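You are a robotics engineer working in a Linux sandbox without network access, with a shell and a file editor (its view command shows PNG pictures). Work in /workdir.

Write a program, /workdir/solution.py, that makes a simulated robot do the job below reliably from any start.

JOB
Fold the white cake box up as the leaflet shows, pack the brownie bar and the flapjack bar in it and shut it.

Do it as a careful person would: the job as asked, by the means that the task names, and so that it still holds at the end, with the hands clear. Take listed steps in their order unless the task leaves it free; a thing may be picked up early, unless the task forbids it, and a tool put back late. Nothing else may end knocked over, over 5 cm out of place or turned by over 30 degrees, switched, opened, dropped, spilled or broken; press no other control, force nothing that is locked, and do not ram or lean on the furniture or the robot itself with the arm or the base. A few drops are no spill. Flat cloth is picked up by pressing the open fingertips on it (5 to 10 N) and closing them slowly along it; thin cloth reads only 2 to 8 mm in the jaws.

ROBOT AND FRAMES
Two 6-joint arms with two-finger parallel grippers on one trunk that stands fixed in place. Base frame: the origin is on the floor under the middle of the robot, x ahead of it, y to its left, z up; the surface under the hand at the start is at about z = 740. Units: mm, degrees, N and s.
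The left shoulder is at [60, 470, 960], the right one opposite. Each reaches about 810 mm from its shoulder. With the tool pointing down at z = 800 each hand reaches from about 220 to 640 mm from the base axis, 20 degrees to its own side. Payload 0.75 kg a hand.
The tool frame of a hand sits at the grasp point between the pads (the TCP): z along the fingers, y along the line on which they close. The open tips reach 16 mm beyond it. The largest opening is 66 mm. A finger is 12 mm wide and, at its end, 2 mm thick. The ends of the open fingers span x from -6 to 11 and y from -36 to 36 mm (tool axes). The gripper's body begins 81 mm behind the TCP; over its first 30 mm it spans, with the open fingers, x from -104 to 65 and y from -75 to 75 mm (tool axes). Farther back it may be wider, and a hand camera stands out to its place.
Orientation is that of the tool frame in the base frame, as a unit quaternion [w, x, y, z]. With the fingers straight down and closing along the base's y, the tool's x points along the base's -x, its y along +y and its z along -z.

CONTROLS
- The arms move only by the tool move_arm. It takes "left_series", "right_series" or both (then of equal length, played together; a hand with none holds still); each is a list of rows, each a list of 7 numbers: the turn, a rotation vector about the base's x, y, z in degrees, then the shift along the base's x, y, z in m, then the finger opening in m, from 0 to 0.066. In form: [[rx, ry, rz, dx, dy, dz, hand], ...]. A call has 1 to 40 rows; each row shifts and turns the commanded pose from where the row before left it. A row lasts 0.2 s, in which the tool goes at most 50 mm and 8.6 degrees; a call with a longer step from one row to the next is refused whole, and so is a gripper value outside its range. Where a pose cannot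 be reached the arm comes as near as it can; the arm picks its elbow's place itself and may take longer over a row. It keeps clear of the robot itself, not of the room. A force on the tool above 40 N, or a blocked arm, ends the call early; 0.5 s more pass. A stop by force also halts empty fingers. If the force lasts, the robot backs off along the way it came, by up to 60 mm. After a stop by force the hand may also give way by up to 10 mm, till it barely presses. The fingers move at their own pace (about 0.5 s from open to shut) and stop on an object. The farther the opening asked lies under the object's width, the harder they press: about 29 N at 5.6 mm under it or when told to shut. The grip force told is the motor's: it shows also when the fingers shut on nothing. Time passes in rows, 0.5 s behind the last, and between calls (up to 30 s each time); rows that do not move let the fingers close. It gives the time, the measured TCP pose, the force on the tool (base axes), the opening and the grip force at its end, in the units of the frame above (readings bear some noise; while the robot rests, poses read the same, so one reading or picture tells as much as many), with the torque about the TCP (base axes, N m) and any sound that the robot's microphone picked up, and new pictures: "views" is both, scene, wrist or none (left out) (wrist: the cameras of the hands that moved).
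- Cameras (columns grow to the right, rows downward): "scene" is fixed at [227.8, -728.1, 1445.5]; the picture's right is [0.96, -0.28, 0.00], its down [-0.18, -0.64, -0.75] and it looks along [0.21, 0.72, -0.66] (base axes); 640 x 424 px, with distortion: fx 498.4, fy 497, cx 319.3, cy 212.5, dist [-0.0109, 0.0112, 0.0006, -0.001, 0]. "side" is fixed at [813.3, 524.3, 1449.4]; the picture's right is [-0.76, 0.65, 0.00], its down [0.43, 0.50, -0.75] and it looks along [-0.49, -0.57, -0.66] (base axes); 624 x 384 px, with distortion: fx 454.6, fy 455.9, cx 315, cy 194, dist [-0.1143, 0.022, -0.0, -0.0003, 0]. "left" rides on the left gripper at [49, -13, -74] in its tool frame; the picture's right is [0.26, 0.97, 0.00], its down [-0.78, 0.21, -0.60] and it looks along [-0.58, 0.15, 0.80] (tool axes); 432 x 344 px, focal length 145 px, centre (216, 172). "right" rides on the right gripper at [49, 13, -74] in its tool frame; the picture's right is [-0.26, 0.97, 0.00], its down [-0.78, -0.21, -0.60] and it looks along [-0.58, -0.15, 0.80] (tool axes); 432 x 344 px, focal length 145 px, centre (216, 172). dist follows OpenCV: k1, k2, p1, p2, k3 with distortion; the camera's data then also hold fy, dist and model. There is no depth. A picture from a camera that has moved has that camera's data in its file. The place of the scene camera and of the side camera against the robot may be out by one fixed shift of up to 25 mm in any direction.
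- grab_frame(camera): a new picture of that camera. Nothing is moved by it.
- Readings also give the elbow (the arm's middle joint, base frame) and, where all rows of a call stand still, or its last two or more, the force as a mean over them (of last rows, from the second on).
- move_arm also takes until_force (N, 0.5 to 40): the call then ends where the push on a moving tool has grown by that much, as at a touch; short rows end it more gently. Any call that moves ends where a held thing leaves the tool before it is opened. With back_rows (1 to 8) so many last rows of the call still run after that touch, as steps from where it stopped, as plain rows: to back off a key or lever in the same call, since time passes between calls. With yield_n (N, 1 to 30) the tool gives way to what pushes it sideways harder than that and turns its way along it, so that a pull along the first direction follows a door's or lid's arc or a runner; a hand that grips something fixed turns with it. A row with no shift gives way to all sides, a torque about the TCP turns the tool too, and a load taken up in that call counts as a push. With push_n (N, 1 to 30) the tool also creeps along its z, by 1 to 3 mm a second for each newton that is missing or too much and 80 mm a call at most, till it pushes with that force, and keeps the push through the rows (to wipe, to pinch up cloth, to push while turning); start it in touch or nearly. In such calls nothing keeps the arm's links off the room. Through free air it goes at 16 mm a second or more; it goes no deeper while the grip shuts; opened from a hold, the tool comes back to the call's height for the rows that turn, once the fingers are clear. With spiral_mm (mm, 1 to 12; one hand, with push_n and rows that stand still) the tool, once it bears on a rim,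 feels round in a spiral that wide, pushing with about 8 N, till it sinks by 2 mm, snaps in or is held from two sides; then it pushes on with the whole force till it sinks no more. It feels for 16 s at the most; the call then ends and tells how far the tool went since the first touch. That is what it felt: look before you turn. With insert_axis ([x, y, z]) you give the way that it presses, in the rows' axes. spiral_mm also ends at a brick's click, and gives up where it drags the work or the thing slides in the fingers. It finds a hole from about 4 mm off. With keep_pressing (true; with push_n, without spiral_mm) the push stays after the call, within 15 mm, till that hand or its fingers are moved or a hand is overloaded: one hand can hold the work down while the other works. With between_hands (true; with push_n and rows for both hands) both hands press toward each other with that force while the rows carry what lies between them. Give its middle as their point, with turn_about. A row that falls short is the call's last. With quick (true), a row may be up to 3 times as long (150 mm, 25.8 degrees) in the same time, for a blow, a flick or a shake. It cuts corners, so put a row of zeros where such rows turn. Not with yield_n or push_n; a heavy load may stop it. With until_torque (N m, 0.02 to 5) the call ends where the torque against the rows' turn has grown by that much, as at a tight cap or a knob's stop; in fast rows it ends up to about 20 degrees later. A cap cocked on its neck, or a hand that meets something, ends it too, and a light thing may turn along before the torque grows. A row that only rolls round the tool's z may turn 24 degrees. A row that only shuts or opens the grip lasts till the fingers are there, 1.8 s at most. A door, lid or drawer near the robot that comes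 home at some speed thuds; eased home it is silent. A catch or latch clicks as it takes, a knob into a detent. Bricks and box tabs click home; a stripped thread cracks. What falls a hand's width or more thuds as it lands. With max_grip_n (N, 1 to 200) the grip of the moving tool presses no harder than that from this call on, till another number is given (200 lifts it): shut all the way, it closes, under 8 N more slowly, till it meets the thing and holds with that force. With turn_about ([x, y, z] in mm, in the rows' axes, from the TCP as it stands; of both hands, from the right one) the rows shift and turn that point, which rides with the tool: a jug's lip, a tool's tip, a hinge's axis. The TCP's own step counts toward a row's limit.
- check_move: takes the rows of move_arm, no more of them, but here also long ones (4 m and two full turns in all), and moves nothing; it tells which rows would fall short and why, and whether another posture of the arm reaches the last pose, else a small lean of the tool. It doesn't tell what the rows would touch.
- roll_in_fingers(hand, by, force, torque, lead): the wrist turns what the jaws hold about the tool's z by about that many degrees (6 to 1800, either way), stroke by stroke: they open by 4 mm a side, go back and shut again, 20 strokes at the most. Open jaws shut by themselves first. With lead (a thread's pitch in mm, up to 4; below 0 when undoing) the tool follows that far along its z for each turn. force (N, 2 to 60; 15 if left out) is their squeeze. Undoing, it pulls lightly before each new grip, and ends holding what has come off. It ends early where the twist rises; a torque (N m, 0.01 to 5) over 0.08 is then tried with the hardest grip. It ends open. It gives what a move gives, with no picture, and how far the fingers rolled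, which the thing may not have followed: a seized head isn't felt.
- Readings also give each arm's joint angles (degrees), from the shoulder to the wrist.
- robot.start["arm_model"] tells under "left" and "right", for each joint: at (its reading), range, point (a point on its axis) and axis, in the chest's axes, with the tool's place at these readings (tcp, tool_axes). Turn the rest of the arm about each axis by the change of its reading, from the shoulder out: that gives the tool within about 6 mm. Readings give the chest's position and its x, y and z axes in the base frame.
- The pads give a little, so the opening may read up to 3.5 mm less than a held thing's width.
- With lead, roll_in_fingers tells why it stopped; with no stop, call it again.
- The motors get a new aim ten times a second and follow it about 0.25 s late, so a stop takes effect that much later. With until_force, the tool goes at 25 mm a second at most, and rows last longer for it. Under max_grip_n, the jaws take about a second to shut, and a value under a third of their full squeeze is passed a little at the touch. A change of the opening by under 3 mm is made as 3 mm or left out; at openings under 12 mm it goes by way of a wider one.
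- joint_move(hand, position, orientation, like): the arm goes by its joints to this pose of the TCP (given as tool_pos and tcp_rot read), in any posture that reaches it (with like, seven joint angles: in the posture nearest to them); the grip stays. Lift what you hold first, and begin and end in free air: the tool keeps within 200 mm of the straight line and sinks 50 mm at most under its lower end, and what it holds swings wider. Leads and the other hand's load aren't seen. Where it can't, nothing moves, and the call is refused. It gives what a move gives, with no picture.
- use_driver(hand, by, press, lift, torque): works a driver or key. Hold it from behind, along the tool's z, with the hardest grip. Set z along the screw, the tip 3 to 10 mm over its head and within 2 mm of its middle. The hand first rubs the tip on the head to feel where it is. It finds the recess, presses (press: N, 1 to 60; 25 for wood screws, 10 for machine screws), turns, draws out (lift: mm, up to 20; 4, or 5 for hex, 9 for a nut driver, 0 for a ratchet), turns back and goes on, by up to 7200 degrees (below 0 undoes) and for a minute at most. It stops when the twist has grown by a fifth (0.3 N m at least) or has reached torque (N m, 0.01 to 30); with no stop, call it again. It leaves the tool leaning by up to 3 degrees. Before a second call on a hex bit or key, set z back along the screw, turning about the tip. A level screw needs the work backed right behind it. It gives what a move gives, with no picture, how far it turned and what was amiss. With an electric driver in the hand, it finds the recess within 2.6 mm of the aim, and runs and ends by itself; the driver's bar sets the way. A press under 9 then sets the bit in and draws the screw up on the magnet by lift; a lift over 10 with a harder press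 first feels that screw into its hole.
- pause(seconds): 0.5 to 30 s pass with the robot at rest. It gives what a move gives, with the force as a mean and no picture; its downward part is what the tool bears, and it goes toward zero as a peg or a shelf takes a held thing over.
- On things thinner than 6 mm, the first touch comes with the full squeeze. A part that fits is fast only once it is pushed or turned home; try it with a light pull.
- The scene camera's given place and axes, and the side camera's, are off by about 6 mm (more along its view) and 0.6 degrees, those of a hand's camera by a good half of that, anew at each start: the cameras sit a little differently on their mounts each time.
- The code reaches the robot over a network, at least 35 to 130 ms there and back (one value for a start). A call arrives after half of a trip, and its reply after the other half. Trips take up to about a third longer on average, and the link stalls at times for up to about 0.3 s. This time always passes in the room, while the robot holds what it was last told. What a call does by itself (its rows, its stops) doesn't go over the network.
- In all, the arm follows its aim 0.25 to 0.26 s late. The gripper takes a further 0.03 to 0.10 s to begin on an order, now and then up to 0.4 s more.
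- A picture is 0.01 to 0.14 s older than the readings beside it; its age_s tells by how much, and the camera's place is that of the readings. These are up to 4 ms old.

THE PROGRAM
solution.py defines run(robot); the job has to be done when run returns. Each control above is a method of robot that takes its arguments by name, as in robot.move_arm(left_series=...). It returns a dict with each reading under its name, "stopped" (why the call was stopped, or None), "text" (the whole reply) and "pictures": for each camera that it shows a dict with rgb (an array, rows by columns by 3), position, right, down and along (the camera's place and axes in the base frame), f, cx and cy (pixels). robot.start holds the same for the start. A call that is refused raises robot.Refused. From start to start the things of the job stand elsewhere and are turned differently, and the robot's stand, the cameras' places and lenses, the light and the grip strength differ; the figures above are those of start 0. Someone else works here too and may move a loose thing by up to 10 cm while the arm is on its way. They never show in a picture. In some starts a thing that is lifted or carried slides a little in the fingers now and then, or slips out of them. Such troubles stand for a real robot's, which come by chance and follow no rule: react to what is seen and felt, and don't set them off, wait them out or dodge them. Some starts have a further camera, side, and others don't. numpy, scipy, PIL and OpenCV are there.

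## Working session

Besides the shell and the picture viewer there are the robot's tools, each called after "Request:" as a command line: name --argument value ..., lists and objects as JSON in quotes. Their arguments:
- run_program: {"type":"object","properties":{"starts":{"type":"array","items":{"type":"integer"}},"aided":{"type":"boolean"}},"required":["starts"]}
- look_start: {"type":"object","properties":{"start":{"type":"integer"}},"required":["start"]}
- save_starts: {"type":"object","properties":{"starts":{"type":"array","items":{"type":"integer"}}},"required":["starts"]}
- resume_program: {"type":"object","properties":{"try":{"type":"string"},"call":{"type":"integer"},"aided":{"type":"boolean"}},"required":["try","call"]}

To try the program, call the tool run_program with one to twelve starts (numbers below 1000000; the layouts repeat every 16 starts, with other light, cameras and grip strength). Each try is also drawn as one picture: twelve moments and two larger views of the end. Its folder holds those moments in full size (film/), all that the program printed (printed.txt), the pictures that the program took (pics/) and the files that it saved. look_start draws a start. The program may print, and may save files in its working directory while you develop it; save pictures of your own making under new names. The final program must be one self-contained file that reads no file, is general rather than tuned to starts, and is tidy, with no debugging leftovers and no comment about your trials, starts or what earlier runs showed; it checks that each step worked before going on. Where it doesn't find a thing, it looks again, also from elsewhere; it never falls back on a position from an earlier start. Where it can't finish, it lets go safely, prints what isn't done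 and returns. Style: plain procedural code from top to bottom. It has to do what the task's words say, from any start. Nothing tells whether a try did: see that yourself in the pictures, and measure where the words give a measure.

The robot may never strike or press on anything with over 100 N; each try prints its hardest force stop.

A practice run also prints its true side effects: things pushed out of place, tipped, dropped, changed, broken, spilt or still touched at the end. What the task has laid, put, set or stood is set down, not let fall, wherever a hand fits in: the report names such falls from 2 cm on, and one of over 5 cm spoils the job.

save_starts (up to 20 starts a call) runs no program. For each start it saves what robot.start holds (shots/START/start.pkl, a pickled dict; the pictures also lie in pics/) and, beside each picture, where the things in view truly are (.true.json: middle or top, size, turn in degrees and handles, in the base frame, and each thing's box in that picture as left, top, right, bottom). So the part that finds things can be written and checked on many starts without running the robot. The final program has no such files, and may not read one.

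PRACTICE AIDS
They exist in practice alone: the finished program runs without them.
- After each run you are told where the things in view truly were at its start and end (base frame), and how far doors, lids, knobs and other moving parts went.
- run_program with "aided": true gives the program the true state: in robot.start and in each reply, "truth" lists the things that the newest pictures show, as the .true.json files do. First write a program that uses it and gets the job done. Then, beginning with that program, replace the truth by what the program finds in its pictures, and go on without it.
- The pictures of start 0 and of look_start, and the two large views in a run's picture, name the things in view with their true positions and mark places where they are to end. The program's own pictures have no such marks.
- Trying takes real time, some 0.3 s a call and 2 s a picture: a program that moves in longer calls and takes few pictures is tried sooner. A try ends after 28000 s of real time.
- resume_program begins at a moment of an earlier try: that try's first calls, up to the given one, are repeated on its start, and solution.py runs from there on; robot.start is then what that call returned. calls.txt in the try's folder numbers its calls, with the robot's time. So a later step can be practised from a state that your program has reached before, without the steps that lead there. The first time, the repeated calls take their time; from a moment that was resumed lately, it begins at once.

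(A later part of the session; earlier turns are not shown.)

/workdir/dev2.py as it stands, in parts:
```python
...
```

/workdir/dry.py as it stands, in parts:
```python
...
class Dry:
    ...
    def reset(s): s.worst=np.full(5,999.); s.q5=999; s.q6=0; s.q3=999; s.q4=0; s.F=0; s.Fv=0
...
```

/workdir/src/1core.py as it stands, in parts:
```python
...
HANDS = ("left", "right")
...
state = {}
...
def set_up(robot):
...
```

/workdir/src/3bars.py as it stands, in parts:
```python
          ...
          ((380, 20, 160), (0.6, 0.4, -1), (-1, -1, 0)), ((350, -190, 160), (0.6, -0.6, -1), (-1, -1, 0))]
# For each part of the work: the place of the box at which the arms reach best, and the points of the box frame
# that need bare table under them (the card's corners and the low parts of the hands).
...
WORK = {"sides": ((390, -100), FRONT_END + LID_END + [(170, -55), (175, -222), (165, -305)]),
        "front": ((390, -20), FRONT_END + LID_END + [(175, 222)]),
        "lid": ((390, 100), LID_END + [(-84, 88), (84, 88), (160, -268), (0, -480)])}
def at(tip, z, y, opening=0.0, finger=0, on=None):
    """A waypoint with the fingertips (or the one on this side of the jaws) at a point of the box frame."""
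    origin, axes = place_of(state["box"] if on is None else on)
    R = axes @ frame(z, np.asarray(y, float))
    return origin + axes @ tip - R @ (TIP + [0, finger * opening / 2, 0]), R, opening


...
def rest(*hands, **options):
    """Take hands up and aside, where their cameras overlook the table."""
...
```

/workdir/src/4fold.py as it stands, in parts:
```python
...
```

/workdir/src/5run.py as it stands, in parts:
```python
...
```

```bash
def mirrored(hand, tip, z, y):
    """A pose given for the right hand, as it is for this hand."""
    flip = np.array([1, 1 if hand == "right" else -1, 1])
    return flip * tip, flip * z, flip * y * flip[1]


def drawn_back(hand):
    """Waypoints that draw the fingers back the way they point."""
    p, R = state[hand]["goal"]
    return [(p + [0, 0, 8], R, None), (p + [0, 0, 30] - 60 * R[:, 2], R, None)]


def let_go(hand):
    """If the fingertips press on something, take the push off them and draw them back."""
    if state[hand]["push"].any():
        bear(hand, np.zeros(3))
        move(**{hand: drawn_back(hand)}, step=12)


def rest(*hands, **options):
    """Take hands up and aside, where their cameras overlook the table."""
    ways = {}
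    for hand in hands:
        let_go(hand)
        up = raised(state[hand]["goal"], 130)
        ways[hand] = [up] + swing(hand, at(*mirrored(hand, (330, -300, 230), (0, 0.15, -1), ALONG_Y), 66, on=BASE), up)
    return move(**ways, step=35, degrees=8, **options)


def look():
    return [view for camera in ("scene", *HANDS) for view in views_in(take_readings(state["robot"].grab_frame(camera=camera)))]


def calibrate(poses):
    """Find the flat blank, the errors of the arms and cameras from pictures of it, and the bare table round it."""
    overview, views = views_in(rest(*HANDS, views="both")), []
    for hand in HANDS:
        for pose in poses:
            way = swing(hand, at(*mirrored(hand, *pose), 66, on=(0, -30, 0)))
            views += views_in(move(**{hand: way}, step=35, degrees=8, views="wrist"))
        overview += views_in(rest(hand, views="wrist"))
    state["box"] = search_blank(overview + views)[1]
    fit_box(overview, (20, 14, 9, 5), calibrate=True)
    agreeing = fit_box(overview + views, (20, 14, 9, 5, 3, 3), calibrate=True)
    for hand in HANDS:
        state[hand]["goal"] = true_pose(state[hand], state[hand]["q"])
    bars = [search_bar(overview, name) for name in BARS]
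    map_table(overview + views, [to_base(state["box"], corners) for _, _, corners in PANELS.values()]
              + [to_base(pose, BAR_OUTLINE) for score, pose in bars if score > 0.3])
    return np.sum(agreeing < 25) <= len(agreeing) // 5


def choose_places():
    """Settle where the box is to lie for each part of the work."""
    for part, (best, points) in WORK.items():
        places = best + np.array(list(itertools.product(range(-20, 21, 5), range(-40, 41, 5))))
        lacking = np.maximum(10 - room_at(places[:, None] + np.array(points)), 0)
        state[part] = np.array([*places[np.argmin((lacking ** 2).sum(1) + 0.1 * ((places - best) ** 2).sum(1))], 0.0])
    return True


def locate_box(*creases):
    """Look where the box lies and how a chain of creases stands; returns the first one's angle.

    If the box isn't where it was, it is searched for with the hands out of the way, and the step has to begin anew."""
    def measure(views):
        if creases:
            read_creases(views, creases)
        fit_box(views, (14, 8, 4, 3), creases)

    views = look()
    measure(views)
    if share_of(views, "table", [state["box"]])[0] > 0.1:
        rest(*HANDS)
        views = look()
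        state["box"] = search_box(views)
        measure(views)
        raise Failed("the box isn't where it was")
    return state["folds"][creases[0]] if creases else None


def lies_at(pose, within, degrees):
    return np.all(np.abs(state["box"] - pose) < [within, within, degrees])


# ---------------------------------------------------------------- the bars

BAR_GRIP = 4.0      # N, well under what dents cake


def overlook(point):
    """A picture from the left hand, as nearly over this point as it reaches with ease."""
    shoulder = state["left"]["point"][1][:2]
    tip = shoulder + (point[:2] - shoulder) * min(0.95, 560 / np.linalg.norm(point[:2] - shoulder))
    return views_in(travel("left", at((*tip, 130), (0.1, -0.15, -1), ALONG_Y, 66, on=BASE), 130, views="wrist"))


def find_bar(name, views):
    """Pose of a bar, from these pictures if they show it clearly, or else from over the likely places."""
    score, pose = search_bar(views, name)
    for point in (pose, state["box"], (350, 300), (550, 250), (500, 0)):
        if score > 0.55:
            break
        score, pose = max((score, pose), search_bar(overlook(np.array(point)), name), key=lambda match: match[0])
    if score < 0.4:
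        raise Failed("the %s bar isn't seen" % name)
    return pose


def over_bar(pose, height, lean, opening=66):
    """Waypoint of a hand across a bar, with a lean across and along it."""
    return at((0, 0, height), (lean[0], -lean[1], -1), ALONG_X, opening, on=pose)


def plan_carry(pose, goals):
    """The hand, the way round and the lean with which a bar and one of the goals are reached."""
    for hand, across, along in itertools.product(HANDS, (0, 0.12, -0.12), (0, 0.3, 0.55, 0.85)):
        def rolls(places):
            found = [(place, [posture(hand, over_bar(place, height, (across, along))) for height in (5, 75)])
                     for place in places]
            return [(abs(q[0][5] - 0.5), place) for place, q in found if all(a is not None and a[2] > 0.4 for a in q)]

        ends = [rolls([place + [0, 0, half] for place in places for half in (0, 180)]) for places in ([pose], goals)]
        if all(ends):
            return (hand, *(min(end, key=lambda option: option[0])[1] for end in ends), (across, along))
    return None


def holds_bar(hand):
    return 34 < state[hand]["width"] < 50


def set_down(hand, goal, lean, height, floor):
    """Carry the bar in the fingers to a pose at this height, and lower it onto what lies there."""
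    up = raised(state[hand]["goal"], height)
    move(**{hand: [up] + [raised(step, height) for step in swing(hand, over_bar(goal, height, lean, 0), up)]}, step=20)
    settle(hand, within=2)
    if not holds_bar(hand):
        raise Failed("a bar slipped out of the fingers")
    move(**{hand: over_bar(goal, 4 + floor, lean, 0)}, step=6, free=False)


def carry_bar(name, pose, goals, floor=0.0, height=15.0):
    """Pick a bar up lightly and set it down at a goal.  Nothing is done if it isn't found under the hand."""
    for _ in range(4):
        plan = plan_carry(pose, goals)
        if plan is None:
            raise Failed("the %s bar is out of reach" % name)
        hand, pose, goal, lean = plan
        hover = over_bar(pose, 36, lean)
        if np.linalg.norm(hover[0] - state[hand]["goal"][0]) > 40:
            rest(HANDS[hand == "left"])
            travel(hand, hover, 90)
        score, seen = search_bar(views_in(move(**{hand: swing(hand, hover)}, views="wrist")), name, pose)
        if score < 0.4:
            return
        seen[2] = pose[2] + (seen[2] - pose[2] + 90) % 180 - 90
        shift, pose = np.abs(seen - pose), seen
        if shift.max() < 8:
            break
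    else:
        return
    move(**{hand: over_bar(pose, 28, lean)})
    settle(hand, within=2)
    move(**{hand: over_bar(pose, 5, lean)}, step=8)
    grip(hand, 0, BAR_GRIP)
    if holds_bar(hand):
        try:
            set_down(hand, goal, lean, height, floor)
        except Failed:
            if holds_bar(hand):
                set_down(hand, pose, lean, height, 0)
            raise
    grip(hand, 55 if floor else 66)
    move(**{hand: raised(state[hand]["goal"], 80)}, step=12)


def hindrance(poses, other, margin):
    """For each pose of a bar, how far it reaches into the work's room, toward the other bar or off the bare table."""
    corners = np.array([to_base(pose, BAR_OUTLINE) for pose in poses])
    depth = 0
    for box, across, ahead in ((state["box"], 160, 225), (state["front"], 190, 285)):
        local = from_base(box, corners)
        depth = np.maximum(depth, np.minimum(across - np.abs(local[..., 0]), ahead - local[..., 1]).max(1) + margin)
    if not margin:
        return depth
    crowding = np.maximum(115 - np.linalg.norm(poses[:, :2] - other[:2], axis=1), 0)
    return depth + 3 * crowding + 3 * np.maximum(15 - room_at(corners).min(1), 0)


def clear_bars():
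    """Put the bars that lie where the box is worked on aside, as far as they are within reach."""
    spots = np.array(list(itertools.product(range(280, 641, 15), range(60, 401, 15), (90, 60, 120, 30, 150))), float)
    spots = spots[np.abs(np.linalg.norm(spots[:, :2] - state["left"]["point"][1][:2], axis=1) - 450) < 170]
    for _ in range(6):
        views = views_in(rest(*HANDS, views="both"))
        bars = {name: find_bar(name, views) for name in BARS}
        for name, other in (BARS, BARS[::-1]):
            costs = hindrance(spots, bars[other], 12)
            best = np.argsort(costs + np.linalg.norm((spots - [450, 320, 90]) * [0.03, 0.03, 0.02], axis=1))[:3]
            if hindrance([bars[name]], bars[other], 0)[0] > costs[best].max() and plan_carry(bars[name], spots[best]):
                carry_bar(name, bars[name], spots[best])
                break
        else:
            break
    rest(*HANDS)


# ---------------------------------------------------------------- sliding the flat blank

def slide(goal, spots):
    """Press the shut fingers on spots of the card and slide it to a pose."""
    leans = {"left": (0.3, -0.6, -1), "right": (0, 0.1, -1)}

    def fingers(pose, height, force=(0, 0, 0)):
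        return {hand: (*at((*to_base(pose, (*spot, 0))[:2], height), leans[hand], ALONG_Y, on=BASE), force)
                for hand, spot in spots.items()}

    start = state["box"].copy()
    for hand, pose in fingers(start, 30).items():
        travel(hand, pose)
    locate_box()
    start = state["box"].copy()
    move(**fingers(start, 12), step=8)
    move(**fingers(start, 2), step=5, free=False)
    # A short way is lost in the joints' give, so it is made longer by a detour.
    middle = (start + goal) / 2 + [0, 25 * (np.linalg.norm((goal - start)[:2]) < 40), 0]
    path = [fingers(start, 2, 14 * DOWN)]
    for a, b in ((start, middle), (middle, goal)):
        count = int(np.abs((b - a) / [12, 12, 3]).max()) + 2
        path += [fingers(pose, 2, 6 * unit([*(b - a)[:2], 0]) + 14 * DOWN) for pose in np.linspace(a, b, count)[1:]]
    move(**{hand: [poses[hand] for poses in path + [fingers(goal, 3), fingers(goal, 12)]] for hand in spots}, free=False)
    move(**fingers(goal, 70), step=15)


def find_blank():
    """Search for the flat blank with the hands out of the way."""
    rest(*HANDS)
    state["box"] = search_blank(look())[1]
    locate_box()


def bring_blank():
    """Slide the flat blank to its first work place, with the bars out of its way."""
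    find_blank()
    clear_bars()
    if not lies_at(state["sides"], 10, 3):
        beyond = np.linalg.norm((to_base(state["box"], (0, 160, 0)) - state["left"]["point"][1])[:2]) - 660
        if beyond > 0:
            slide(state["box"] + [*unit((state["sides"] - state["box"])[:2]) * (beyond + 30), 0], {"right": (0, 0)})
        else:
            rear = [y for y in (-285, -240, -200, -160) if to_base(state["box"], (0, y, 0))[0] > 285] + [-110]
            slide(state["sides"], {"left": (0, 160), "right": (0, rear[0])})
        find_blank()
    return lies_at(state["sides"], 10 + state["attempt"], 3 + 0.4 * state["attempt"])
E
cat > src/4fold.py <<'E'


# ---------------------------------------------------------------- flaps

# For each flap: the point of its crease at which it is lifted, and its length from there.
FLAPS = {("side", -1): ((-81.5, -55), 53.5), ("side", 1): ((81.5, -55), 53.5), "inner": ((0, 146.3), 52.5),
         ("wing", -1): ((-77.1, -245), 45.3), ("wing", 1): ((77.1, -245), 45.3), "flap": ((0, -303), 44.9)}


def hold(hand, along, lean=0.65):
    """Keep the card down with the shut fingertips, at this place on its middle line."""
    if state[hand]["push"].any() and np.linalg.norm(tip_of(hand) - to_base(state["box"], (0, along, 0))) < 20:
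        return
    z, y = ((0.1, -lean, -1), -ALONG_X) if hand == "left" else ((0, lean, -1), ALONG_X)
    let_go(hand)
    travel(hand, at((0, along, 16), z, y))
    locate_box()
    move(**{hand: at((0, along, 16), z, y)})
    settle(hand, within=2, tries=1)
    move(**{hand: at((0, along, 2), z, y)}, step=4, free=False)
    bear(hand, 20 * DOWN)


def lift_flap(name):
    """Pin the card beside a crease with one fingertip, take the flat flap's edge on the other pad, and tip the hand."""
    (hinge, length), outward, shift = FLAPS[name], PANELS[name][1], np.zeros(3)
    hand, pin, angle = ("left", 4.5, 36) if name == "inner" else ("right", 6.0, 38 if name == "flap" else 40)
    y, wide = ALONG_Y if outward[1] else -ALONG_X, length + pin + 5
    level = (2.4, 3.4, 1.6, 2.9, 4.0, 2.0)[state["attempt"] % 6]     # the tilt that puts the outer tip on the table

    def fingers(tipped, height, opening, press=0.0, width=None):
        z = DOWN + np.tan(np.radians(tipped - level)) * outward
        p, R, _ = at([*hinge, height] - pin * outward, z, y, width or opening, -np.sign(outward @ y))
        return p + shift, R, opening, press * DOWN

    def pinch(tipped):
        return fingers(tipped, 2, length + pin - 14, 22 + 12 * (outward[0] > 0), length + pin * np.cos(np.radians(tipped)))

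    if hand == "right":
        rest("left")
    travel(hand, fingers(0, 25, wide), 70)
    locate_box()
    move(**{hand: fingers(0, 14, wide)})
    for _ in range(4):
        settle(hand)
        move(**{hand: [fingers(0, 2, wide), fingers(0, 2, wide, 22)]}, step=4, free=False)
        off = (miss_of(hand) + shift) * [1, 1, 0]
        if abs(off @ place_of(state["box"])[1] @ outward) < 2:
            break
        shift -= 0.8 * off
        move(**{hand: [fingers(0, 3, wide), fingers(0, 14, wide)]}, step=4, free=False)
    else:
        return False
    move(**{hand: [pinch(0)] * 5}, free=False, max_grip_n=9)
    squeeze = move(**{hand: [pinch(a) for a in np.linspace(3, angle, 10)]}, free=False)[hand + "_grip_force"]
    move(**{hand: [fingers(angle, 3, wide - 4, 4), fingers(angle, 10, wide)]}, step=8, free=False, max_grip_n=200)
    move(**{hand: fingers(angle / 2, 70, 66)}, step=15)
    state["folds"][name] = 17 if squeeze > 3 else 5
    return squeeze > 3


def pad_by(hinge, outward, y, opening=66, tilt=5.0):
    """Waypoints for the pad of an open hand beside a flap: by distance outward from its hinge, height and push."""
    def pad(distance, height, push=(0, 0)):
        z = DOWN - np.tan(np.radians(tilt)) * outward
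        pose = at([*hinge, height] + distance * outward, z, y, opening, np.sign(outward @ y))
        return *pose, place_of(state["box"])[1] @ (push[0] * outward - push[1] * DOWN)

    return pad


def fold_over(pad, length, angle, push):
    """Catch the lifted edge of a flap on the right pad, lead it over to an angle and let the crease set there."""
    def over(a, force):
        c, s = np.cos(np.radians(a)), np.sin(np.radians(a))
        return pad((length - 9) * c + 1.5 * s, 1.5 + (length - 9) * s - 1.5 * c, (-force * s, force * c))

    travel("right", pad(length + 8, 14), 75)
    move(right=[pad(length + 8, 1), pad(length - 2, 1)], step=8, free=False)
    arc = [over(a, max(0, a - 70) / 18) for a in (10, 25, 45, 70, 90, 105, 125, 140) if a < angle - 8]
    move(right=arc + [over(angle - 8, push)], step=5, free=False)
    dwell(2)
    move(right=over(angle, push), step=2, free=False)
    dwell()
    move(right=[over(angle - 20, 0), over(angle - 55, 0), pad(35, length + 15)], step=10)


def fold_flap(name):
    """Bend a side or a lid wing so far that it springs back to square.

    The lid's flap is bent less: its spring against the front wall is what keeps the lid shut."""
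    (hinge, length), outward = FLAPS[name], PANELS[name][1]
    enough = 55 if name == "flap" else 80
    if locate_box(name) < enough:
        if state["folds"][name] < 12 and state["attempt"] and not lift_flap(name):
            return False
        if name == "flap":
            hold("left", -185, 0.55)
            fold_over(pad_by(hinge, outward, ALONG_Y, 25, 35), length, 115, 3)
        elif name[0] == "wing":
            hold("left", -185, 0.55)
            fold_over(pad_by((hinge[0], -268), outward, ALONG_X), length, 155, 7)
        else:
            hold("left", 35)
            fold_over(pad_by(hinge, outward, ALONG_X), length, 158, 7)
            state["folds"].update({("ear", name[1], end): -32 for end in (-1, 1)})
        locate_box(name)
    return state["folds"][name] >= enough


# ---------------------------------------------------------------- ears

def fold_ear(side, end):
    """Sweep an ear round with the inner finger, well past square, while the outer finger backs the side wall."""
    def fingers(inner, outer, along, height, lean=0.8):
        z = (-0.012 * max(0, inner - 105) * (side < 0), -lean * end, -1)
        return at((side * (inner + outer) / 2, end * (83.2 + along), height), z, -end * ALONG_X, outer - inner)

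    def sweep(a, outer=0, lean=0.8):
        across, along = 45 * np.sin(np.radians(a)), 45 * np.cos(np.radians(a))
        inner = 82.7 - across + 1.5 * np.sign(along)
        return fingers(inner, max(inner, outer), along + 7, 13 + across * (0.12 if a <= 90 else 0.08), lean)

    hand, name = "left" if end > 0 else "right", ("ear", side, end)
    hold(*(("right", -25) if end > 0 else ("left", 100)))
    travel(hand, fingers(130, 130, 95, 45), 90)
    locate_box()
    move(**{hand: [fingers(130, 130, 72, 15), fingers(130, 130, 46, 13)]}, step=10)
    move(**{hand: [sweep(-10), sweep(10), sweep(30, 70), sweep(50, 90), sweep(70, 94), sweep(88, 93, 0.55)]}, step=8, free=False)
    move(**{hand: [sweep(105, 88, 0.3), sweep(120, 85, 0.3), sweep(135, 85, 0.3), sweep(149, 85, 0.3)]}, step=6, free=False)
    dwell()
    move(**{hand: [fingers(inner, 85, -30, 15, 0.3) for inner in (47, 38, 29, 20, 17, 17)]}, free=False)
    reply = move(**{hand: [fingers(22, 88, -33, 25, 0.3), fingers(24, 90, -30, 75, 0.3)]}, step=15, views="wrist")
    state["folds"][name] = read_ear(views_in(reply)[0], name)
    return state["folds"][name] >= 65


def draw_box():
    """Draw the box to the place for its front wall, with the hand that holds it down."""
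    clear_bars()
    hold("left", 100)
    shift, (p, R) = np.array([*(state["front"] - state["box"])[:2], 0]), state["left"]["goal"]
    force = 8 * unit(shift) + 20 * DOWN
    move(left=[(p, R, None, force), (p + shift, R, None, force), (p + shift, R, None, 20 * DOWN)], step=10, free=False)
    state["box"] = state["box"] + [*(tip_of("left") - p - R @ TIP)[:2], 0]
    rest("left")
    locate_box()
    return lies_at(state["front"], 15 + 3 * state["attempt"], 15)


# ---------------------------------------------------------------- the front wall

def jaws(lower, upper, push=(0, 0)):
    """Waypoint of the left hand with its two fingertips at these (Y, Z) in the middle of the box."""
    across = np.subtract(lower, upper)
    pose = at((0, *np.add(lower, upper) / 2), (0, across[1], -across[0]), (0, *across), np.linalg.norm(across))
    return *pose, place_of(state["box"])[1] @ [0, *push]


def raise_front():
    """Get a finger under the inner wall's lifted edge and lead the front wall up against the ears."""
    if locate_box("front") < 20:
        hold("right", -25)
        if state["attempt"] and not lift_flap("inner"):
            return False
        pad = pad_by((0, 86.7), ALONG_Y, ALONG_Y, 52, 45)
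        travel("left", pad(125, 35), 70)
        move(left=pad(122, 6), step=10, free=False)
        move(left=[pad(103, 4), pad(99, 14)], step=6, free=False)
        arc = ((93, 25), (90, 40), (88, 55), (88, 70), (88, 85), (88, 95))
        move(left=[pad(r * np.cos(np.radians(a)), r * np.sin(np.radians(a))) for r, a in arc], step=10, free=False)
        dwell(3)
        move(left=[pad(40, 85), pad(90, 90), pad(125, 90)], step=15)
        locate_box("front")
    return state["folds"]["front"] >= 20


def roll_front():
    """Stand the front wall up with one finger, roll its top and the inner wall over the ears with the other, and lock it."""
    def rising(angle, opening):
        angle, tilt = np.radians([angle, 48])
        upper = np.array([86.7 + 94 * np.cos(angle), 1.5 + 94 * np.sin(angle)])
        return jaws(upper + opening * np.array([np.cos(tilt), -np.sin(tilt)]), upper)

    if state["attempt"]:
        locate_box("front", "top", "inner")
    hold("right", -25)
    travel("left", jaws((205.1, 69.9), (205, 70)), 70)
    move(left=jaws((185.1, 54.9), (185, 55)), step=15)
    move(left=[rising(angle, opening) for angle, opening in ((35, 0.1), (55, 15), (70, 35), (85, 55))], step=10, free=False)
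    for lower, upper in (((110, 55), (68, 95)), ((98, 46), (52, 85)), ((95, 38), (42, 70)), ((94, 30), (38, 52)),
                         ((93, 22), (43, 32)), ((99, 16), (49, 20)), ((105, 11), (55, 12))):
        move(left=jaws(lower, upper), step=6, degrees=4, free=False)
    state["folds"].update(front=90, top=90, inner=90)
    seat_tabs()
    rest("left")
    return locate_box("front", "top", "inner") > 78 and (state["clicks"] >= 2 or state["attempt"] >= 2)


def seat_tabs():
    """Pinch the inner wall against the front wall, then push it down till its tabs click into the floor."""
    def astride(y, height, tilt, opening=0):
        return at((0, y, height), (0, np.tan(np.radians(tilt)), -1), ALONG_Y, opening)

    def rim(x, height, press=0.0):
        return *at((x, 82, height), DOWN, ALONG_X), press * DOWN

    for _ in range(6):
        grip("left", 45)
        move(left=astride(81, 14, 10, 45), free=False)
        grip("left", 0)
        move(left=astride(82, 15, -2), degrees=2, free=False)
        if state["left"]["width"] < 11:
            break
    else:
        raise Failed("the inner wall doesn't go in")
    grip("left", 0, 12)
    move(left=[(*astride(83, 12, 0), 20 * DOWN), (*astride(83, 5, 0), 24 * DOWN)], step=2, free=False)
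    bear("left", np.zeros(3))
    grip("left", 30)
    move(left=[astride(82, 75, 0, 30), rim(0, 75)], step=15)
    for x in (0, -45, 45):
        move(left=rim(x, 66))
        move(left=[rim(x, 57), rim(x, 55, 20)], step=4, free=False)
        move(left=[rim(x, 57), rim(x, 68)], step=4, free=False)
        if state["clicks"] >= 2:
            break


def on_front(height, opening=0.0, tipped=0.0):
    """Waypoint of the left fingers astride the front wall, with the box tipped over its front edge."""
    R = turn([-np.radians(tipped), 0, 0])
    return at([0, 88.2, 0] + R @ [0, -4.8, height], R @ DOWN, ALONG_Y, opening)


def take_front(height, force):
    """Grip the rolled front wall with the left hand."""
    travel("left", on_front(75, 40), 90)
    locate_box()
    move(left=on_front(75, 40))
    settle("left", within=2)
    move(left=on_front(height, 40), step=10)
    if not 5 < grip("left", 0, force) < 13:
        raise Failed("the front wall isn't between the fingers")


def shift_box():
    """Take the box by its front wall and slide it to the place for its lid."""
    clear_bars()
    take_front(30, 15)
    state["box"] = state["lid"].copy()
    move(left=on_front(30), step=10, degrees=3)
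    settle("left", within=2)
    grip("left", 40)
    move(left=on_front(90, 40), step=15)
    rest("left")
    locate_box()
    return lies_at(state["lid"], 12 + 2 * state["attempt"], 4 + state["attempt"])


# ---------------------------------------------------------------- the back wall and the lid

FROM_BEHIND = (0, 1, -1)    # the right fingers' direction when they work on the lid's outside


def on_panel(name, point, **folds):
    """Where a point of the flat blank lies in the box frame with some creases at other angles."""
    origin, axes = folded(BASE, {**state["folds"], **folds})[name]
    return origin + axes @ point - [0, 0, TABLE]


def raise_back():
    """Lead the back wall up to square by the lid's flap, then lay the lid out again for its wings to be folded."""
    def fingers(back, lid, opening, finger):
        point = on_panel("flap", (0, -325, 1.5 + 2.5 * finger), back=back, lid=lid)
        return at(np.maximum(point, [0, -400, 1 + 0.7 * opening * (finger > 0)]), FROM_BEHIND, ALONG_Y, opening, finger)

    def below(y, height):
        return at((0, y, height), FROM_BEHIND, ALONG_Y, 40, -1)

    if state["attempt"] and locate_box("back") < 4 and not lift_flap("flap"):
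        return False
    hold("left", 0)
    travel("right", below(-360, 25), 75)
    move(right=[below(-358, 5), below(-336, 3)], step=8, free=False)
    for arc in ((4, 10, 20), (30, 40, 50, 60), (70, 80, 90)):
        move(right=[fingers(a, min(20, 0.6 * a), 40, -1) for a in arc], step=15, free=False)
    risen = locate_box("back", "lid") > 70
    way_down = [fingers(70, 12, 40, -1), fingers(55, 8, 40, -1)] + [fingers(a, 0, 40, 1) for a in (45, 35, 25, 15)]
    move(right=way_down, step=25, free=False)
    move(right=[fingers(8, 0, 16, 1), fingers(0, 0, 16, 1)], step=10, free=False)
    state["folds"].update(back=1, lid=0)
    dwell()
    hold("left", -185, 0.55)
    move(right=[below(-330, 2), below(-365, 4), below(-375, 50)], step=15, free=False)
    return risen


def behind_lid(back, lid, along=70.0):
    """Waypoint of the shut right fingertips on the outside of the lid."""
    return at(on_panel("lid", (0, -139.7 - along, -2), back=back, lid=lid), FROM_BEHIND, -ALONG_X)


def stand_lid():
    """Tip the box forward to get a finger under its lid, and set the back wall's crease so that the lid stays up."""
    rest(*HANDS)
    if locate_box("back", "lid") < 28:
        travel("right", at((0, -345, 15), FROM_BEHIND, -ALONG_X), 100)
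        settle("right", within=2)
        take_front(25, 20)
        move(left=[on_front(25, 0, a) for a in (5, 10, 15, 20)], degrees=3, free=False)
        move(right=at((0, -275, 8), FROM_BEHIND, -ALONG_X), step=12, free=False)
        move(left=[on_front(25, 0, a) for a in (15, 10, 5, 0)], degrees=3, free=False)
        for arc in ((15, 25, 35, 45), (55, 65, 75, 85, 92)):
            move(right=[behind_lid(a, min(20, 0.5 * a), 135) for a in arc], step=15, free=False)
        dwell()
        move(right=[behind_lid(a, 8, 135) for a in (75, 60, 45, 30, 20)], step=20, free=False)
        grip("left", 40)
        move(left=on_front(90, 40), right=drawn_back("right"), step=15)
        rest(*HANDS)
        locate_box("back", "lid")
    return state["folds"]["back"] >= 28


def lies_in_box(pose):
    return np.abs(from_base(state["box"], to_base(pose, BAR_OUTLINE))[:, :2]).max() < 88


def pack(name, along):
    """Lay a bar across the box's floor at this place."""
    views = views_in(rest(*HANDS, views="both"))
    locate_box()
    pose = find_bar(name, views)
    if not lies_in_box(pose):
        spot = np.array([*to_base(state["box"], (0, along, 0))[:2], state["box"][2] + 90])
        carry_bar(name, pose, [spot], CARD, 72)
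    score, pose = search_bar(overlook(state["box"]), name, state["box"], CARD)
    return score > 0.4 and lies_in_box(pose)


def lead_lid():
    """With the left fingers on the rim, push the back wall up and the lid over till its flap nears the front wall."""
    def rim(y, height, press=0.0):
        return *at((0, y, height), (0.1, -1, -1), -ALONG_X), press * DOWN

    travel("left", rim(84, 70), 110)
    locate_box()
    move(left=rim(84, 70))
    settle("left", within=2)
    move(left=[rim(84, 58), rim(84, 56, 12)], step=4, free=False)
    travel("right", behind_lid(20, 0, 120), 120)
    move(right=behind_lid(20, 0))
    settle("right", within=2)
    move(right=[behind_lid(a, min(20, 0.3 * a)) for a in (35, 45, 55, 65, 75, 85, 91)], step=20, free=False)
    for arc in ((30, 36), (42, 48), (55, 62)):
        move(right=[behind_lid(91, a) for a in arc], step=8, free=False)
    move(left=[rim(84, 58), rim(90, 62), rim(150, 90), rim(150, 150)], step=12, free=False)


def tuck_flap():
    """With the right fingers behind the box, pinch the flap in over the lid's corner and press the lid home."""
    def corner(lid, flap, gap=0.0):
        return jaws(on_panel("flap", (0, -334, -gap), back=89, lid=lid, flap=flap)[1:],
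                    on_panel("lid", (0, -278, -gap), back=89, lid=lid)[1:])

    def behind(y, height):
        return at((0, y, height), FROM_BEHIND, -ALONG_X)

    p, R, opening, _ = corner(69, 70, 8)
    move(left=swing("left", (p - 25 * R[:, 2], R, opening)), right=behind_lid(91, 65), step=20)
    settle("left", within=1.5)
    move(left=corner(69, 70), step=5, free=False)
    move(right=[behind_lid(91, 55), behind(-104, 72), behind(-102, 36), behind(-91, 36)], step=10, free=False)
    for lid, flap in ((69, 82), (69, 93), (69, 104), (69, 116), (73, 116), (77, 116)):
        move(left=corner(lid, flap), step=3, degrees=3, free=False)
    move(left=[jaws((82, 62), (46, 84)), jaws((83, 61), (48, 72)), jaws((82.5, 59), (50, 59))], step=3, degrees=3, free=False)
    move(left=jaws((82.5, 55), (50, 55), (0, -12)), step=3, free=False)
    dwell()
    move(left=[jaws((82.5, 58), (50, 58)), jaws((82.5, 100), (50, 100))], right=[behind(-105, 40), behind(-130, 80)],
         step=8, free=False)


def is_shut():
    rest(*HANDS)
    return locate_box("back", "lid") + state["folds"]["lid"] > 172


def shut():
    if not is_shut():
        lead_lid()
        tuck_flap()
        state["folds"].update(back=88, lid=92, flap=87)
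        dwell(5)
        return is_shut()
    return True
E
cat > src/5run.py <<'E'


# ---------------------------------------------------------------- the job

ATTEMPTS = 7
# Each part of the job with its steps; a step looks first, acts, and returns whether it has worked.
JOB = [("finding the flat box", [(calibrate, SURVEY[::2]), (choose_places,)]),
       ("sliding it to where both hands reach it", [(bring_blank,), (calibrate, SURVEY)]),
       ("raising its sides", [(step, ("side", side)) for step in (lift_flap, fold_flap) for side in (-1, 1)]),
       ("folding its ears in", [(fold_ear, 1, -1), (fold_ear, -1, -1), (draw_box,), (fold_ear, 1, 1), (fold_ear, -1, 1)]),
       ("raising its front wall", [(lift_flap, "inner"), (lift_flap, "inner"), (raise_front,)]),
       ("locking its inner wall", [(roll_front,)]),
       ("raising its back wall", [(shift_box,), (lift_flap, ("wing", -1)), (lift_flap, ("wing", 1)), (lift_flap, "flap"),
                                  (raise_back,)]),
       ("folding the lid's wings and flap", [(fold_flap, ("wing", -1)), (fold_flap, ("wing", 1)), (fold_flap, "flap"),
                                             (stand_lid,)]),
       ("packing the brownie bar", [(pack, "brownie", 22)]),
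       ("packing the flapjack bar", [(pack, "flapjack", -40)]),
       ("shutting the box", [(shut,)])]


def back_off():
    """Let go of whatever the fingers touch, and take both hands out of the way."""
    for _ in range(3):
        try:
            low = [hand for hand in HANDS if tip_of(hand)[2] < TABLE + 200]
            for hand in low:
                bear(hand, np.zeros(3))
                grip(hand, min(66, state[hand]["width"] + 15) if state[hand]["width"] > 2 else 0)
            if low:
                move(**{hand: drawn_back(hand) for hand in low}, step=12)
            rest(*HANDS)
            return
        except (Failed, state["robot"].Refused) as trouble:
            print("Backing off:", trouble)


def carry_out(step, *arguments):
    """Repeat a step till it has worked, backing off whenever it is cut short."""
    state["firmness"] = 1.0
    for state["attempt"] in range(ATTEMPTS):
        try:
            if step(*arguments):
                return True
        except (Failed, state["robot"].Refused) as trouble:
            print("Cut short:", trouble)
            back_off()
    return False


def run(robot):
    set_up(robot)
    for index, (_, steps) in enumerate(JOB):
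        if not all(carry_out(*step) for step in steps):
            back_off()
            print("Not done: " + ", ".join(part for part, _ in JOB[index:]) + ".")
            return
    print("The box is folded, packed and shut.")
E
cat > dev2.py <<'E'


# ---------------------------------------------------------------- development harness
import pickle, time
np.set_printoptions(precision=1, suppress=True, linewidth=250)
OUT = open('out.txt', 'w'); LOG = []; NCALL = [0]; TRUTH = {}; KEEP = [True]; PEAK = [0, '']; G = globals()
def say(*a):
    OUT.write(' '.join(f'{x:.2f}' if isinstance(x, (float, np.floating)) else str(x) for x in a) + '\n'); OUT.flush()
def truth(r):
    t = r.get('truth', [])
    if isinstance(t, dict): t = t['things']
    return {a['name'].replace('white cake box ', '').replace('white cake ', ''): a for a in t}
SHORT = {'right side': 'RS', 'left side': 'LS', 'right front ear': 'RFE', 'left front ear': 'LFE', 'right back ear': 'RBE', 'left back ear': 'LBE', 'front wall': 'FW', 'wall top': 'WT', 'inner wall': 'IW', 'back wall': 'BW', 'lid': 'LID', 'right lid wing': 'RW', 'left lid wing': 'LW', 'lid flap': 'LF'}
NAME = {'RS': ('side', -1), 'LS': ('side', 1), 'RFE': ('ear', -1, 1), 'LFE': ('ear', 1, 1), 'RBE': ('ear', -1, -1), 'LBE': ('ear', 1, -1), 'FW': 'front', 'WT': 'top', 'IW': 'inner', 'BW': 'back', 'LID': 'lid', 'RW': ('wing', -1), 'LW': ('wing', 1), 'LF': 'flap'}
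BYNAME = {v: k for k, v in NAME.items()}; SHOWN = {}
def true_angles(): return {s: TRUTH[k]['now'] for k, s in SHORT.items() if k in TRUTH}
def changed():
    out = [(s, a) for s, a in true_angles().items() if abs(a - SHOWN.get(s, 0)) > 1.5]; SHOWN.update(out)
    return ' '.join(f'{s}={a:.0f}' for s, a in out)
def dbox():
    b = TRUTH.get('box')
    return f"dbox {np.r_[b['centre'][:2], (b['yaw'] + 360) % 360 - 180] - state.get('box', 0)}{' tilt %s' % b['tilt'] if b.get('tilt') else ''}" if b else ''
def where():
    import traceback
    return '>'.join(f'{f.name}:{f.lineno}' for f in traceback.extract_stack() if 'solution' in f.filename and f.lineno < HARNESS and f.name not in ('run', 'carry_out', 'send', 'move', '<genexpr>', '<module>'))
class Spy:
    def __init__(s, robot): s.robot = robot; s.start = s.last = s.arm = robot.start; s.Refused = robot.Refused
    def __getattr__(s, n):
        def f(**k):
            r = getattr(s.robot, n)(**k); NCALL[0] += 1
            if 'left_wrist_force' in r:
                s.arm = r
                for h in HANDS:
                    F = np.linalg.norm(r[h + '_wrist_force'])
                    if F > PEAK[0]: PEAK[:] = F, h[0] + ' ' + where()
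            if r.get('pictures'):
                TRUTH.update(truth(r))
                if KEEP[0]: LOG.append((NCALL[0], r, {h: state[h]['q'].copy() for h in HANDS}, state.get('box'), dict(state['folds']), where()))
            if r.get('stopped'): say('  STOP', NCALL[0], where(), r['stopped'][:95], *[np.round(r[h + '_wrist_force']) for h in HANDS])
            if r.get('heard'): say('  HEARD', NCALL[0], r['heard'], where())
            if 'short' in r.get('text', ''): say('  TEXT', NCALL[0], [l[:160] for l in r['text'].split('\n') if 'short' in l])
            s.last = r
            if HOOK[0] and n == 'move_arm': HOOK[0](r)
            return r
        return f
HOOK = [None]
def tell(tag, *hands, pic=False):
    if pic: state['robot'].grab_frame(camera='scene')
    B = place_of(state['box'])[1]; r = state['robot'].arm
    say(f"  #{NCALL[0]} {tag}", *[f"{h[0].upper()} tip={from_base(state['box'], tip_of(h))} miss={B.T @ miss_of(h)} F={(B.T @ r[h + '_wrist_force']).round()} w={state[h]['width']:.0f} g={r[h + '_grip_force']:.1f}" for h in hands], *([dbox(), changed()] if pic else []))
def trace(*names, pic=True, views=None):
    """Log the hands after each move that is made inside these functions."""
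    plain = G['move']
    def move(*a, **k):
        w = where(); on = any(n + ':' in w for n in names) and not any(n + ':' in w for n in ('travel', 'rest', 'settle'))
        if on and views and 'views' not in k: k['views'] = views
        r = plain(*a, **k)
        if on: tell(w.split('>')[-1], *[h for h in HANDS if k.get(h) is not None], pic=pic)
        return r
    G['move'] = move
def wrap(name, after):
    plain = G[name]
    def f(*a, **k):
        r = plain(*a, **k); after(r, *a, **k); return r
    f.__name__ = name; G[name] = f
SHARE = [0]
wrap('share_of', lambda r, v, kind, poses: SHARE.__setitem__(0, r[0]) if len(poses) == 1 else None)
wrap('locate_box', lambda r, *c: say(f'  #{NCALL[0]} located', state['box'], dbox(), f'bare {SHARE[0]:.3f}', *[f"{BYNAME[n]} {state['folds'][n]:.0f}/{true_angles().get(BYNAME[n], -99):.0f}" for n in c], '|', changed()))
wrap('read_ear', lambda r, v, n: say(f'  #{NCALL[0]} ear {BYNAME[n]} {r}/{true_angles().get(BYNAME[n], -99):.0f}'))
def _bar(r, views, name, *a):
    t = TRUTH.get(name + ' bar'); say(f'  #{NCALL[0]} bar', name, r[0], r[1], 'true', *([t['centre'], t['yaw'] % 180, t.get('tilt')] if t else []))
wrap('search_bar', _bar)
wrap('plan_carry', lambda r, *a: say('  plan', r))
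wrap('grip', lambda r, h, o, *f: say(f'  #{NCALL[0]} grip', where().split('>')[-1], r, state['robot'].arm[h + '_grip_force']) if o == 0 else None)
wrap('search_box', lambda r, *a: say('  SEARCH', state['box'], '->', r))
def print(*a): say('  PRINT', *[str(x)[:110] for x in a])
def save(name): pickle.dump((NCALL[0], {k: v for k, v in state.items() if k != 'robot'}), open(f'cp_{name}.pkl', 'wb'))
def label(step): return step[0].__name__ + ''.join(' ' + BYNAME.get(a, str(a)) for a in step[1:] if not isinstance(a, list))
def go(robot, checkpoint=None, last=99, first=None):
    robot = Spy(robot); start = 0
    if checkpoint:
        NCALL[0], d = pickle.load(open('/workdir/runs/%s/cp_%s.pkl' % checkpoint, 'rb')); state.update(d); state['robot'] = robot; start = checkpoint[1] + 1
    else: set_up(robot)
    steps = [s for _, part in JOB for s in part]
    try:
        for i, step in list(enumerate(steps))[start if first is None else first:last + 1]:
            def logged(*a, f=G[step[0].__name__]):
                if state['attempt']: say('  RETRY', label(step), state['attempt'])
                return f(*a)
            PEAK[0] = 0; t = time.process_time(); ok = carry_out(logged, *step[1:]); robot.grab_frame(camera='scene'); save(i)
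            say('STEP', i, label(step), 'ok' if ok else 'FAILED', f"call {NCALL[0]} t={robot.arm['t']:.0f} cpu={time.process_time() - t:.0f} peak {PEAK[0]:.0f} {PEAK[1]} |", changed(), *([state[p] for p in WORK] if i == 1 else []))
            if not ok: back_off(); break
    finally:
        say('END', ' '.join(f'{s}={a:.0f}' for s, a in true_angles().items()), *[from_base((*TRUTH['box']['centre'][:2], TRUTH['box']['yaw'] + 180), np.array(TRUTH[b + ' bar']['centre'], float)).round() for b in BARS if b + ' bar' in TRUTH])
        save('end'); pickle.dump(LOG, open('log.pkl', 'wb'))
E
cat > b2.sh <<'E'
#!/bin/bash
# b2.sh [exp]: build the final program, or the program with the harness and an experiment
cd /workdir; cat src/*.py > solution.py
if [ -n "$1" ]; then n=$(wc -l < solution.py); { echo "HARNESS = $n"; cat dev2.py; echo "$1"; } >> solution.py; fi
python3 -m py_compile solution.py; python3 -m pyflakes solution.py 2>/dev/null | head
E
chmod +x b2.sh; ./b2.sh 'def run(robot): go(robot)'; wc -l src/*; cat src/*.py | awk 'length>130' | wc -l
```

```text
  314 src/1core.py
  344 src/2vis.py
  282 src/3bars.py
  395 src/4fold.py
   58 src/5run.py
 1393 total
4
```

```bash
cd /workdir; cat > d2.py <<'E'
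import sys,glob,dry,numpy as np
exec(''.join(open(f).read() for f in sorted(glob.glob('src/*.py'))))
np.set_printoptions(precision=1,suppress=True)
def dead_band(arm,q): return np.zeros((2,6))
def bear(h,f): state[h]['push']=np.array(f,float)
def force_lead(*a): return np.zeros(6)
def locate_box(*c): return 15
def views_in(r): return [0]
def read_ear(*a): return 88
def clear_bars(): rest(*HANDS)
def is_shut(): rest(*HANDS); return False
g0=grip
def grip(h,o,f=200): g0(h,o,f); state[h]['width']=8; return 8
steps=[s for _,p in JOB for s in p]
for dx,dy in [(0,0),(20,-40),(20,40),(-20,-40),(-20,40)]:
    robot=dry.Dry(globals()); set_up(robot); rest(*HANDS); out=[]
    for p in WORK: state[p]=np.array([*WORK[p][0],0.])+[dx,dy,0]
    state['box']=state['sides'].copy(); state['folds'].update({n:17 for n in list(FLAPS)+['front','back','lid']}); w=np.full(5,999.); q=[999,999]
    for i,s in enumerate(steps):
        if i<4 or s[0] is pack: continue
        state['folds'].update(back=0,lid=0)
        try: s[0](*s[1:])
        except Failed as e: out.append(f'{i} {s[0].__name__}: {e}'); rest(*HANDS)
        if robot.worst[0]<5 or robot.worst[1]<15 or robot.q3<22 or robot.q5<9: out.append(f'{i} {s[0].__name__} hands {robot.worst[0]:.0f} plate {robot.worst[1]:.0f} q3 {robot.q3:.0f} q5 {robot.q5:.0f}')
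        robot.reset()
    print((dx,dy),'; '.join(out))
E
time python3 d2.py 2>&1 | cut -c1-1200
```

```text
(0, 0) 4 lift_flap hands 159 plate 12 q3 71 q5 37; 6 fold_flap hands 10 plate 6 q3 72 q5 28
(20, -40) 13 lift_flap: the left hand can't reach [413.  96. 771.]; 14 lift_flap: the left hand can't reach [413.  96. 771.]; 16 roll_front: the left hand can't reach [413.  18. 770.]
(20, 40) 
(-20, -40) 4 lift_flap hands 159 plate -5 q3 71 q5 31; 6 fold_flap hands 10 plate -12 q3 63 q5 29; 9 fold_ear hands 114 plate 1 q3 101 q5 23; 12 fold_ear hands 44 plate 1 q3 58 q5 22; 18 lift_flap hands 323 plate 3 q3 94 q5 33; 22 fold_flap hands 8 plate 0 q3 113 q5 28
(-20, 40) 4 lift_flap hands 159 plate -6 q3 71 q5 40; 6 fold_flap hands 10 plate -12 q3 78 q5 23; 9 fold_ear hands 114 plate 1 q3 88 q5 22; 12 fold_ear hands 44 plate 1 q3 80 q5 22; 18 lift_flap hands 246 plate 3 q3 77 q5 42; 22 fold_flap hands 8 plate 0 q3 98 q5 37
real	0m20.608s
user	0m20.292s
sys	0m0.139s
```

```bash
cd /workdir; cat > d3.py <<'E'
exec(open('d2.py').read().split('for dx,dy')[0])
for part,idx,offs in (('sides',range(4,10),[(20,-40),(0,-50),(20,50),(0,60)]),('front',range(11,17),[(0,-10),(0,-20),(0,-30),(10,-10),(10,-20),(20,-10),(20,0),(0,60)]),('lid',range(18,29),[(20,-40),(20,-60),(0,-70),(30,-50),(20,50)])):
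  for dx,dy in offs:
    robot=dry.Dry(globals()); set_up(robot); rest(*HANDS); out=[]
    state['box']=np.array([*WORK[part][0],0.])+[dx,dy,0]; state['folds'].update({n:17 for n in list(FLAPS)+['front','back','lid']}); robot.reset()
    for i in idx:
        s=steps[i]
        if s[0] is pack: continue
        state['folds'].update(back=0,lid=0)
        try: s[0](*s[1:])
        except Failed as e: out.append(f'{i} unreachable'); rest(*HANDS)
    print(part,state['box'],'dL %.0f'%np.hypot(state['box'][0]-60,state['box'][1]-470),f'q3 {robot.q3:.0f} hands {robot.worst[0]:.0f}','; '.join(out))
E
time python3 d3.py 2>&1 | cut -c1-200
```

```text
sides [ 410. -140.    0.] dL 703 q3 52 hands 10 
sides [ 390. -150.    0.] dL 702 q3 54 hands 10 
Traceback (most recent call last):
  File "/workdir/d3.py", line 10, in <module>
    try: s[0](*s[1:])
         ~~~~^^^^^^^^
  File "<string>", line 1045, in fold_flap
  File "<string>", line 1019, in fold_over
  File "<string>", line 223, in move
  File "<string>", line 188, in rows_for
Failed: the right hand can't reach [ 522. -108.  766.]

During handling of the above exception, another exception occurred:

Traceback (most recent call last):
  File "/workdir/d3.py", line 11, in <module>
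    except Failed as e: out.append(f'{i} unreachable'); rest(*HANDS)
                                                        ~~~~^^^^^^^^
  File "<string>", line 712, in rest
  File "<string>", line 223, in move
  File "<string>", line 188, in rows_for
Failed: the right hand can't reach [ 522. -108.  886.]
real	0m2.476s
user	0m2.613s
sys	0m0.061s
```

```bash
cd /workdir; cat > d3.py <<'E'
exec(open('d2.py').read().split('for dx,dy')[0])
for part,idx,dys in (('sides',[5,7,8,9],(-50,-25,0,20,40)),('front',[11,13,16],(-40,-30,-20,-10,0,40)),('lid',[19,21,23,25,28],(-70,-50,-30,0,20,40))):
  for dx in (0,10,20):
    row=[]
    for dy in dys:
        robot=dry.Dry(globals()); set_up(robot); rest(*HANDS); out=''
        state['box']=np.array([*WORK[part][0],0.])+[dx,dy,0]; state['folds'].update({n:17 for n in list(FLAPS)+['front','back','lid']}); robot.reset()
        for i in idx:
            s=steps[i]; state['folds'].update(back=0,lid=0)
            try: s[0](*s[1:])
            except Failed as e: out=f'X{i}'; break
        row.append(f'{dy}:'+(out or f'q3={robot.q3:.0f}'))
    print(part,dx,*row)
E
time python3 d3.py 2>&1 | cut -c1-200
```

```text
sides 0 -50:q3=54 -25:q3=63 0:q3=57 20:q3=51 40:q3=43
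sides 10 -50:q3=51 -25:q3=59 0:q3=52 20:q3=46 40:q3=37
sides 20 -50:q3=48 -25:q3=55 0:q3=48 20:q3=40 40:q3=30
front 0 -40:q3=27 -30:q3=35 -20:q3=41 -10:q3=46 0:q3=50 40:q3=64
front 10 -40:X16 -30:q3=28 -20:q3=36 -10:q3=42 0:q3=47 40:q3=61
front 20 -40:X13 -30:q3=14 -20:q3=29 -10:q3=36 0:q3=42 40:q3=58
lid 0 -70:X21 -50:q3=35 -30:q3=48 0:q3=57 20:q3=49 40:q3=39
lid 10 -70:X21 -50:X21 -30:q3=44 0:q3=54 20:q3=46 40:q3=34
lid 20 -70:X21 -50:X21 -30:q3=40 0:q3=51 20:q3=42 40:q3=28
real	0m39.637s
user	0m39.637s
sys	0m0.080s
```

```bash
cd /workdir; python3 - <<'E'
s=open('src/3bars.py').read()
a=s.index('# For each part of the work'); b=s.index('def at(')
s=s[:a]+'''# For each part of the work: the place of the box at which the arms reach best, the span of y in which they still
# reach, and the points of the box frame that need bare table under them (the card's corners, the hands' low parts).
FRONT_END = [(-135, 144), (135, 144), (-79, 202), (79, 202)]
LID_END = [(-135, -144), (-122, -279), (122, -279), (-61, -348), (61, -348)]
WORK = {"sides": ((390, -100), (-140, -70), FRONT_END + LID_END + [(170, -55), (175, -222), (165, -305)]),
        "front": ((390, -20), (-40, 20), FRONT_END + LID_END + [(175, 222)]),
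        "lid": ((390, 100), (60, 120), LID_END + [(-84, 88), (84, 88), (160, -268), (0, -480)])}


'''+s[b:]
s=s.replace('''    for part, (best, points) in WORK.items():
        places = best + np.array(list(itertools.product(range(-20, 21, 5), range(-40, 41, 5))))
''','''    for part, (best, (low, high), points) in WORK.items():
        places = np.array(list(itertools.product(range(best[0], best[0] + 16, 5), range(low, high + 1, 5))))
''')
open('src/3bars.py','w').write(s)
E
./b2.sh 'def run(robot): go(robot)'; cat > s2.sh <<'E'
#!/bin/bash
# compact summary of a run call: s2.sh [NNN]
n=${1:-$(ls -d /workdir/runs/* | tail -1 | xargs basename | cut -c1-3)}
for d in /workdir/runs/${n}_*; do echo "== $(basename $d) $(grep STEP $d/out.txt | tail -1 | cut -d' ' -f2-8)"
grep -E 'STOP|RETRY|FAILED|PRINT|SEARCH|TEXT|END|HEARD' $d/out.txt | grep -v 'HEARD.*click' | grep -v 'PRINT.*stopped in' | sed -E 's/stopped in //; s/the force on the tool passed its limit//; s/\(the read[^[]*//; s/^ +//' | cut -c1-150; grep -A8 Traceback $d/printed.txt | tail -4; done
E
chmod +x s2.sh
```

```text
(no output)
```

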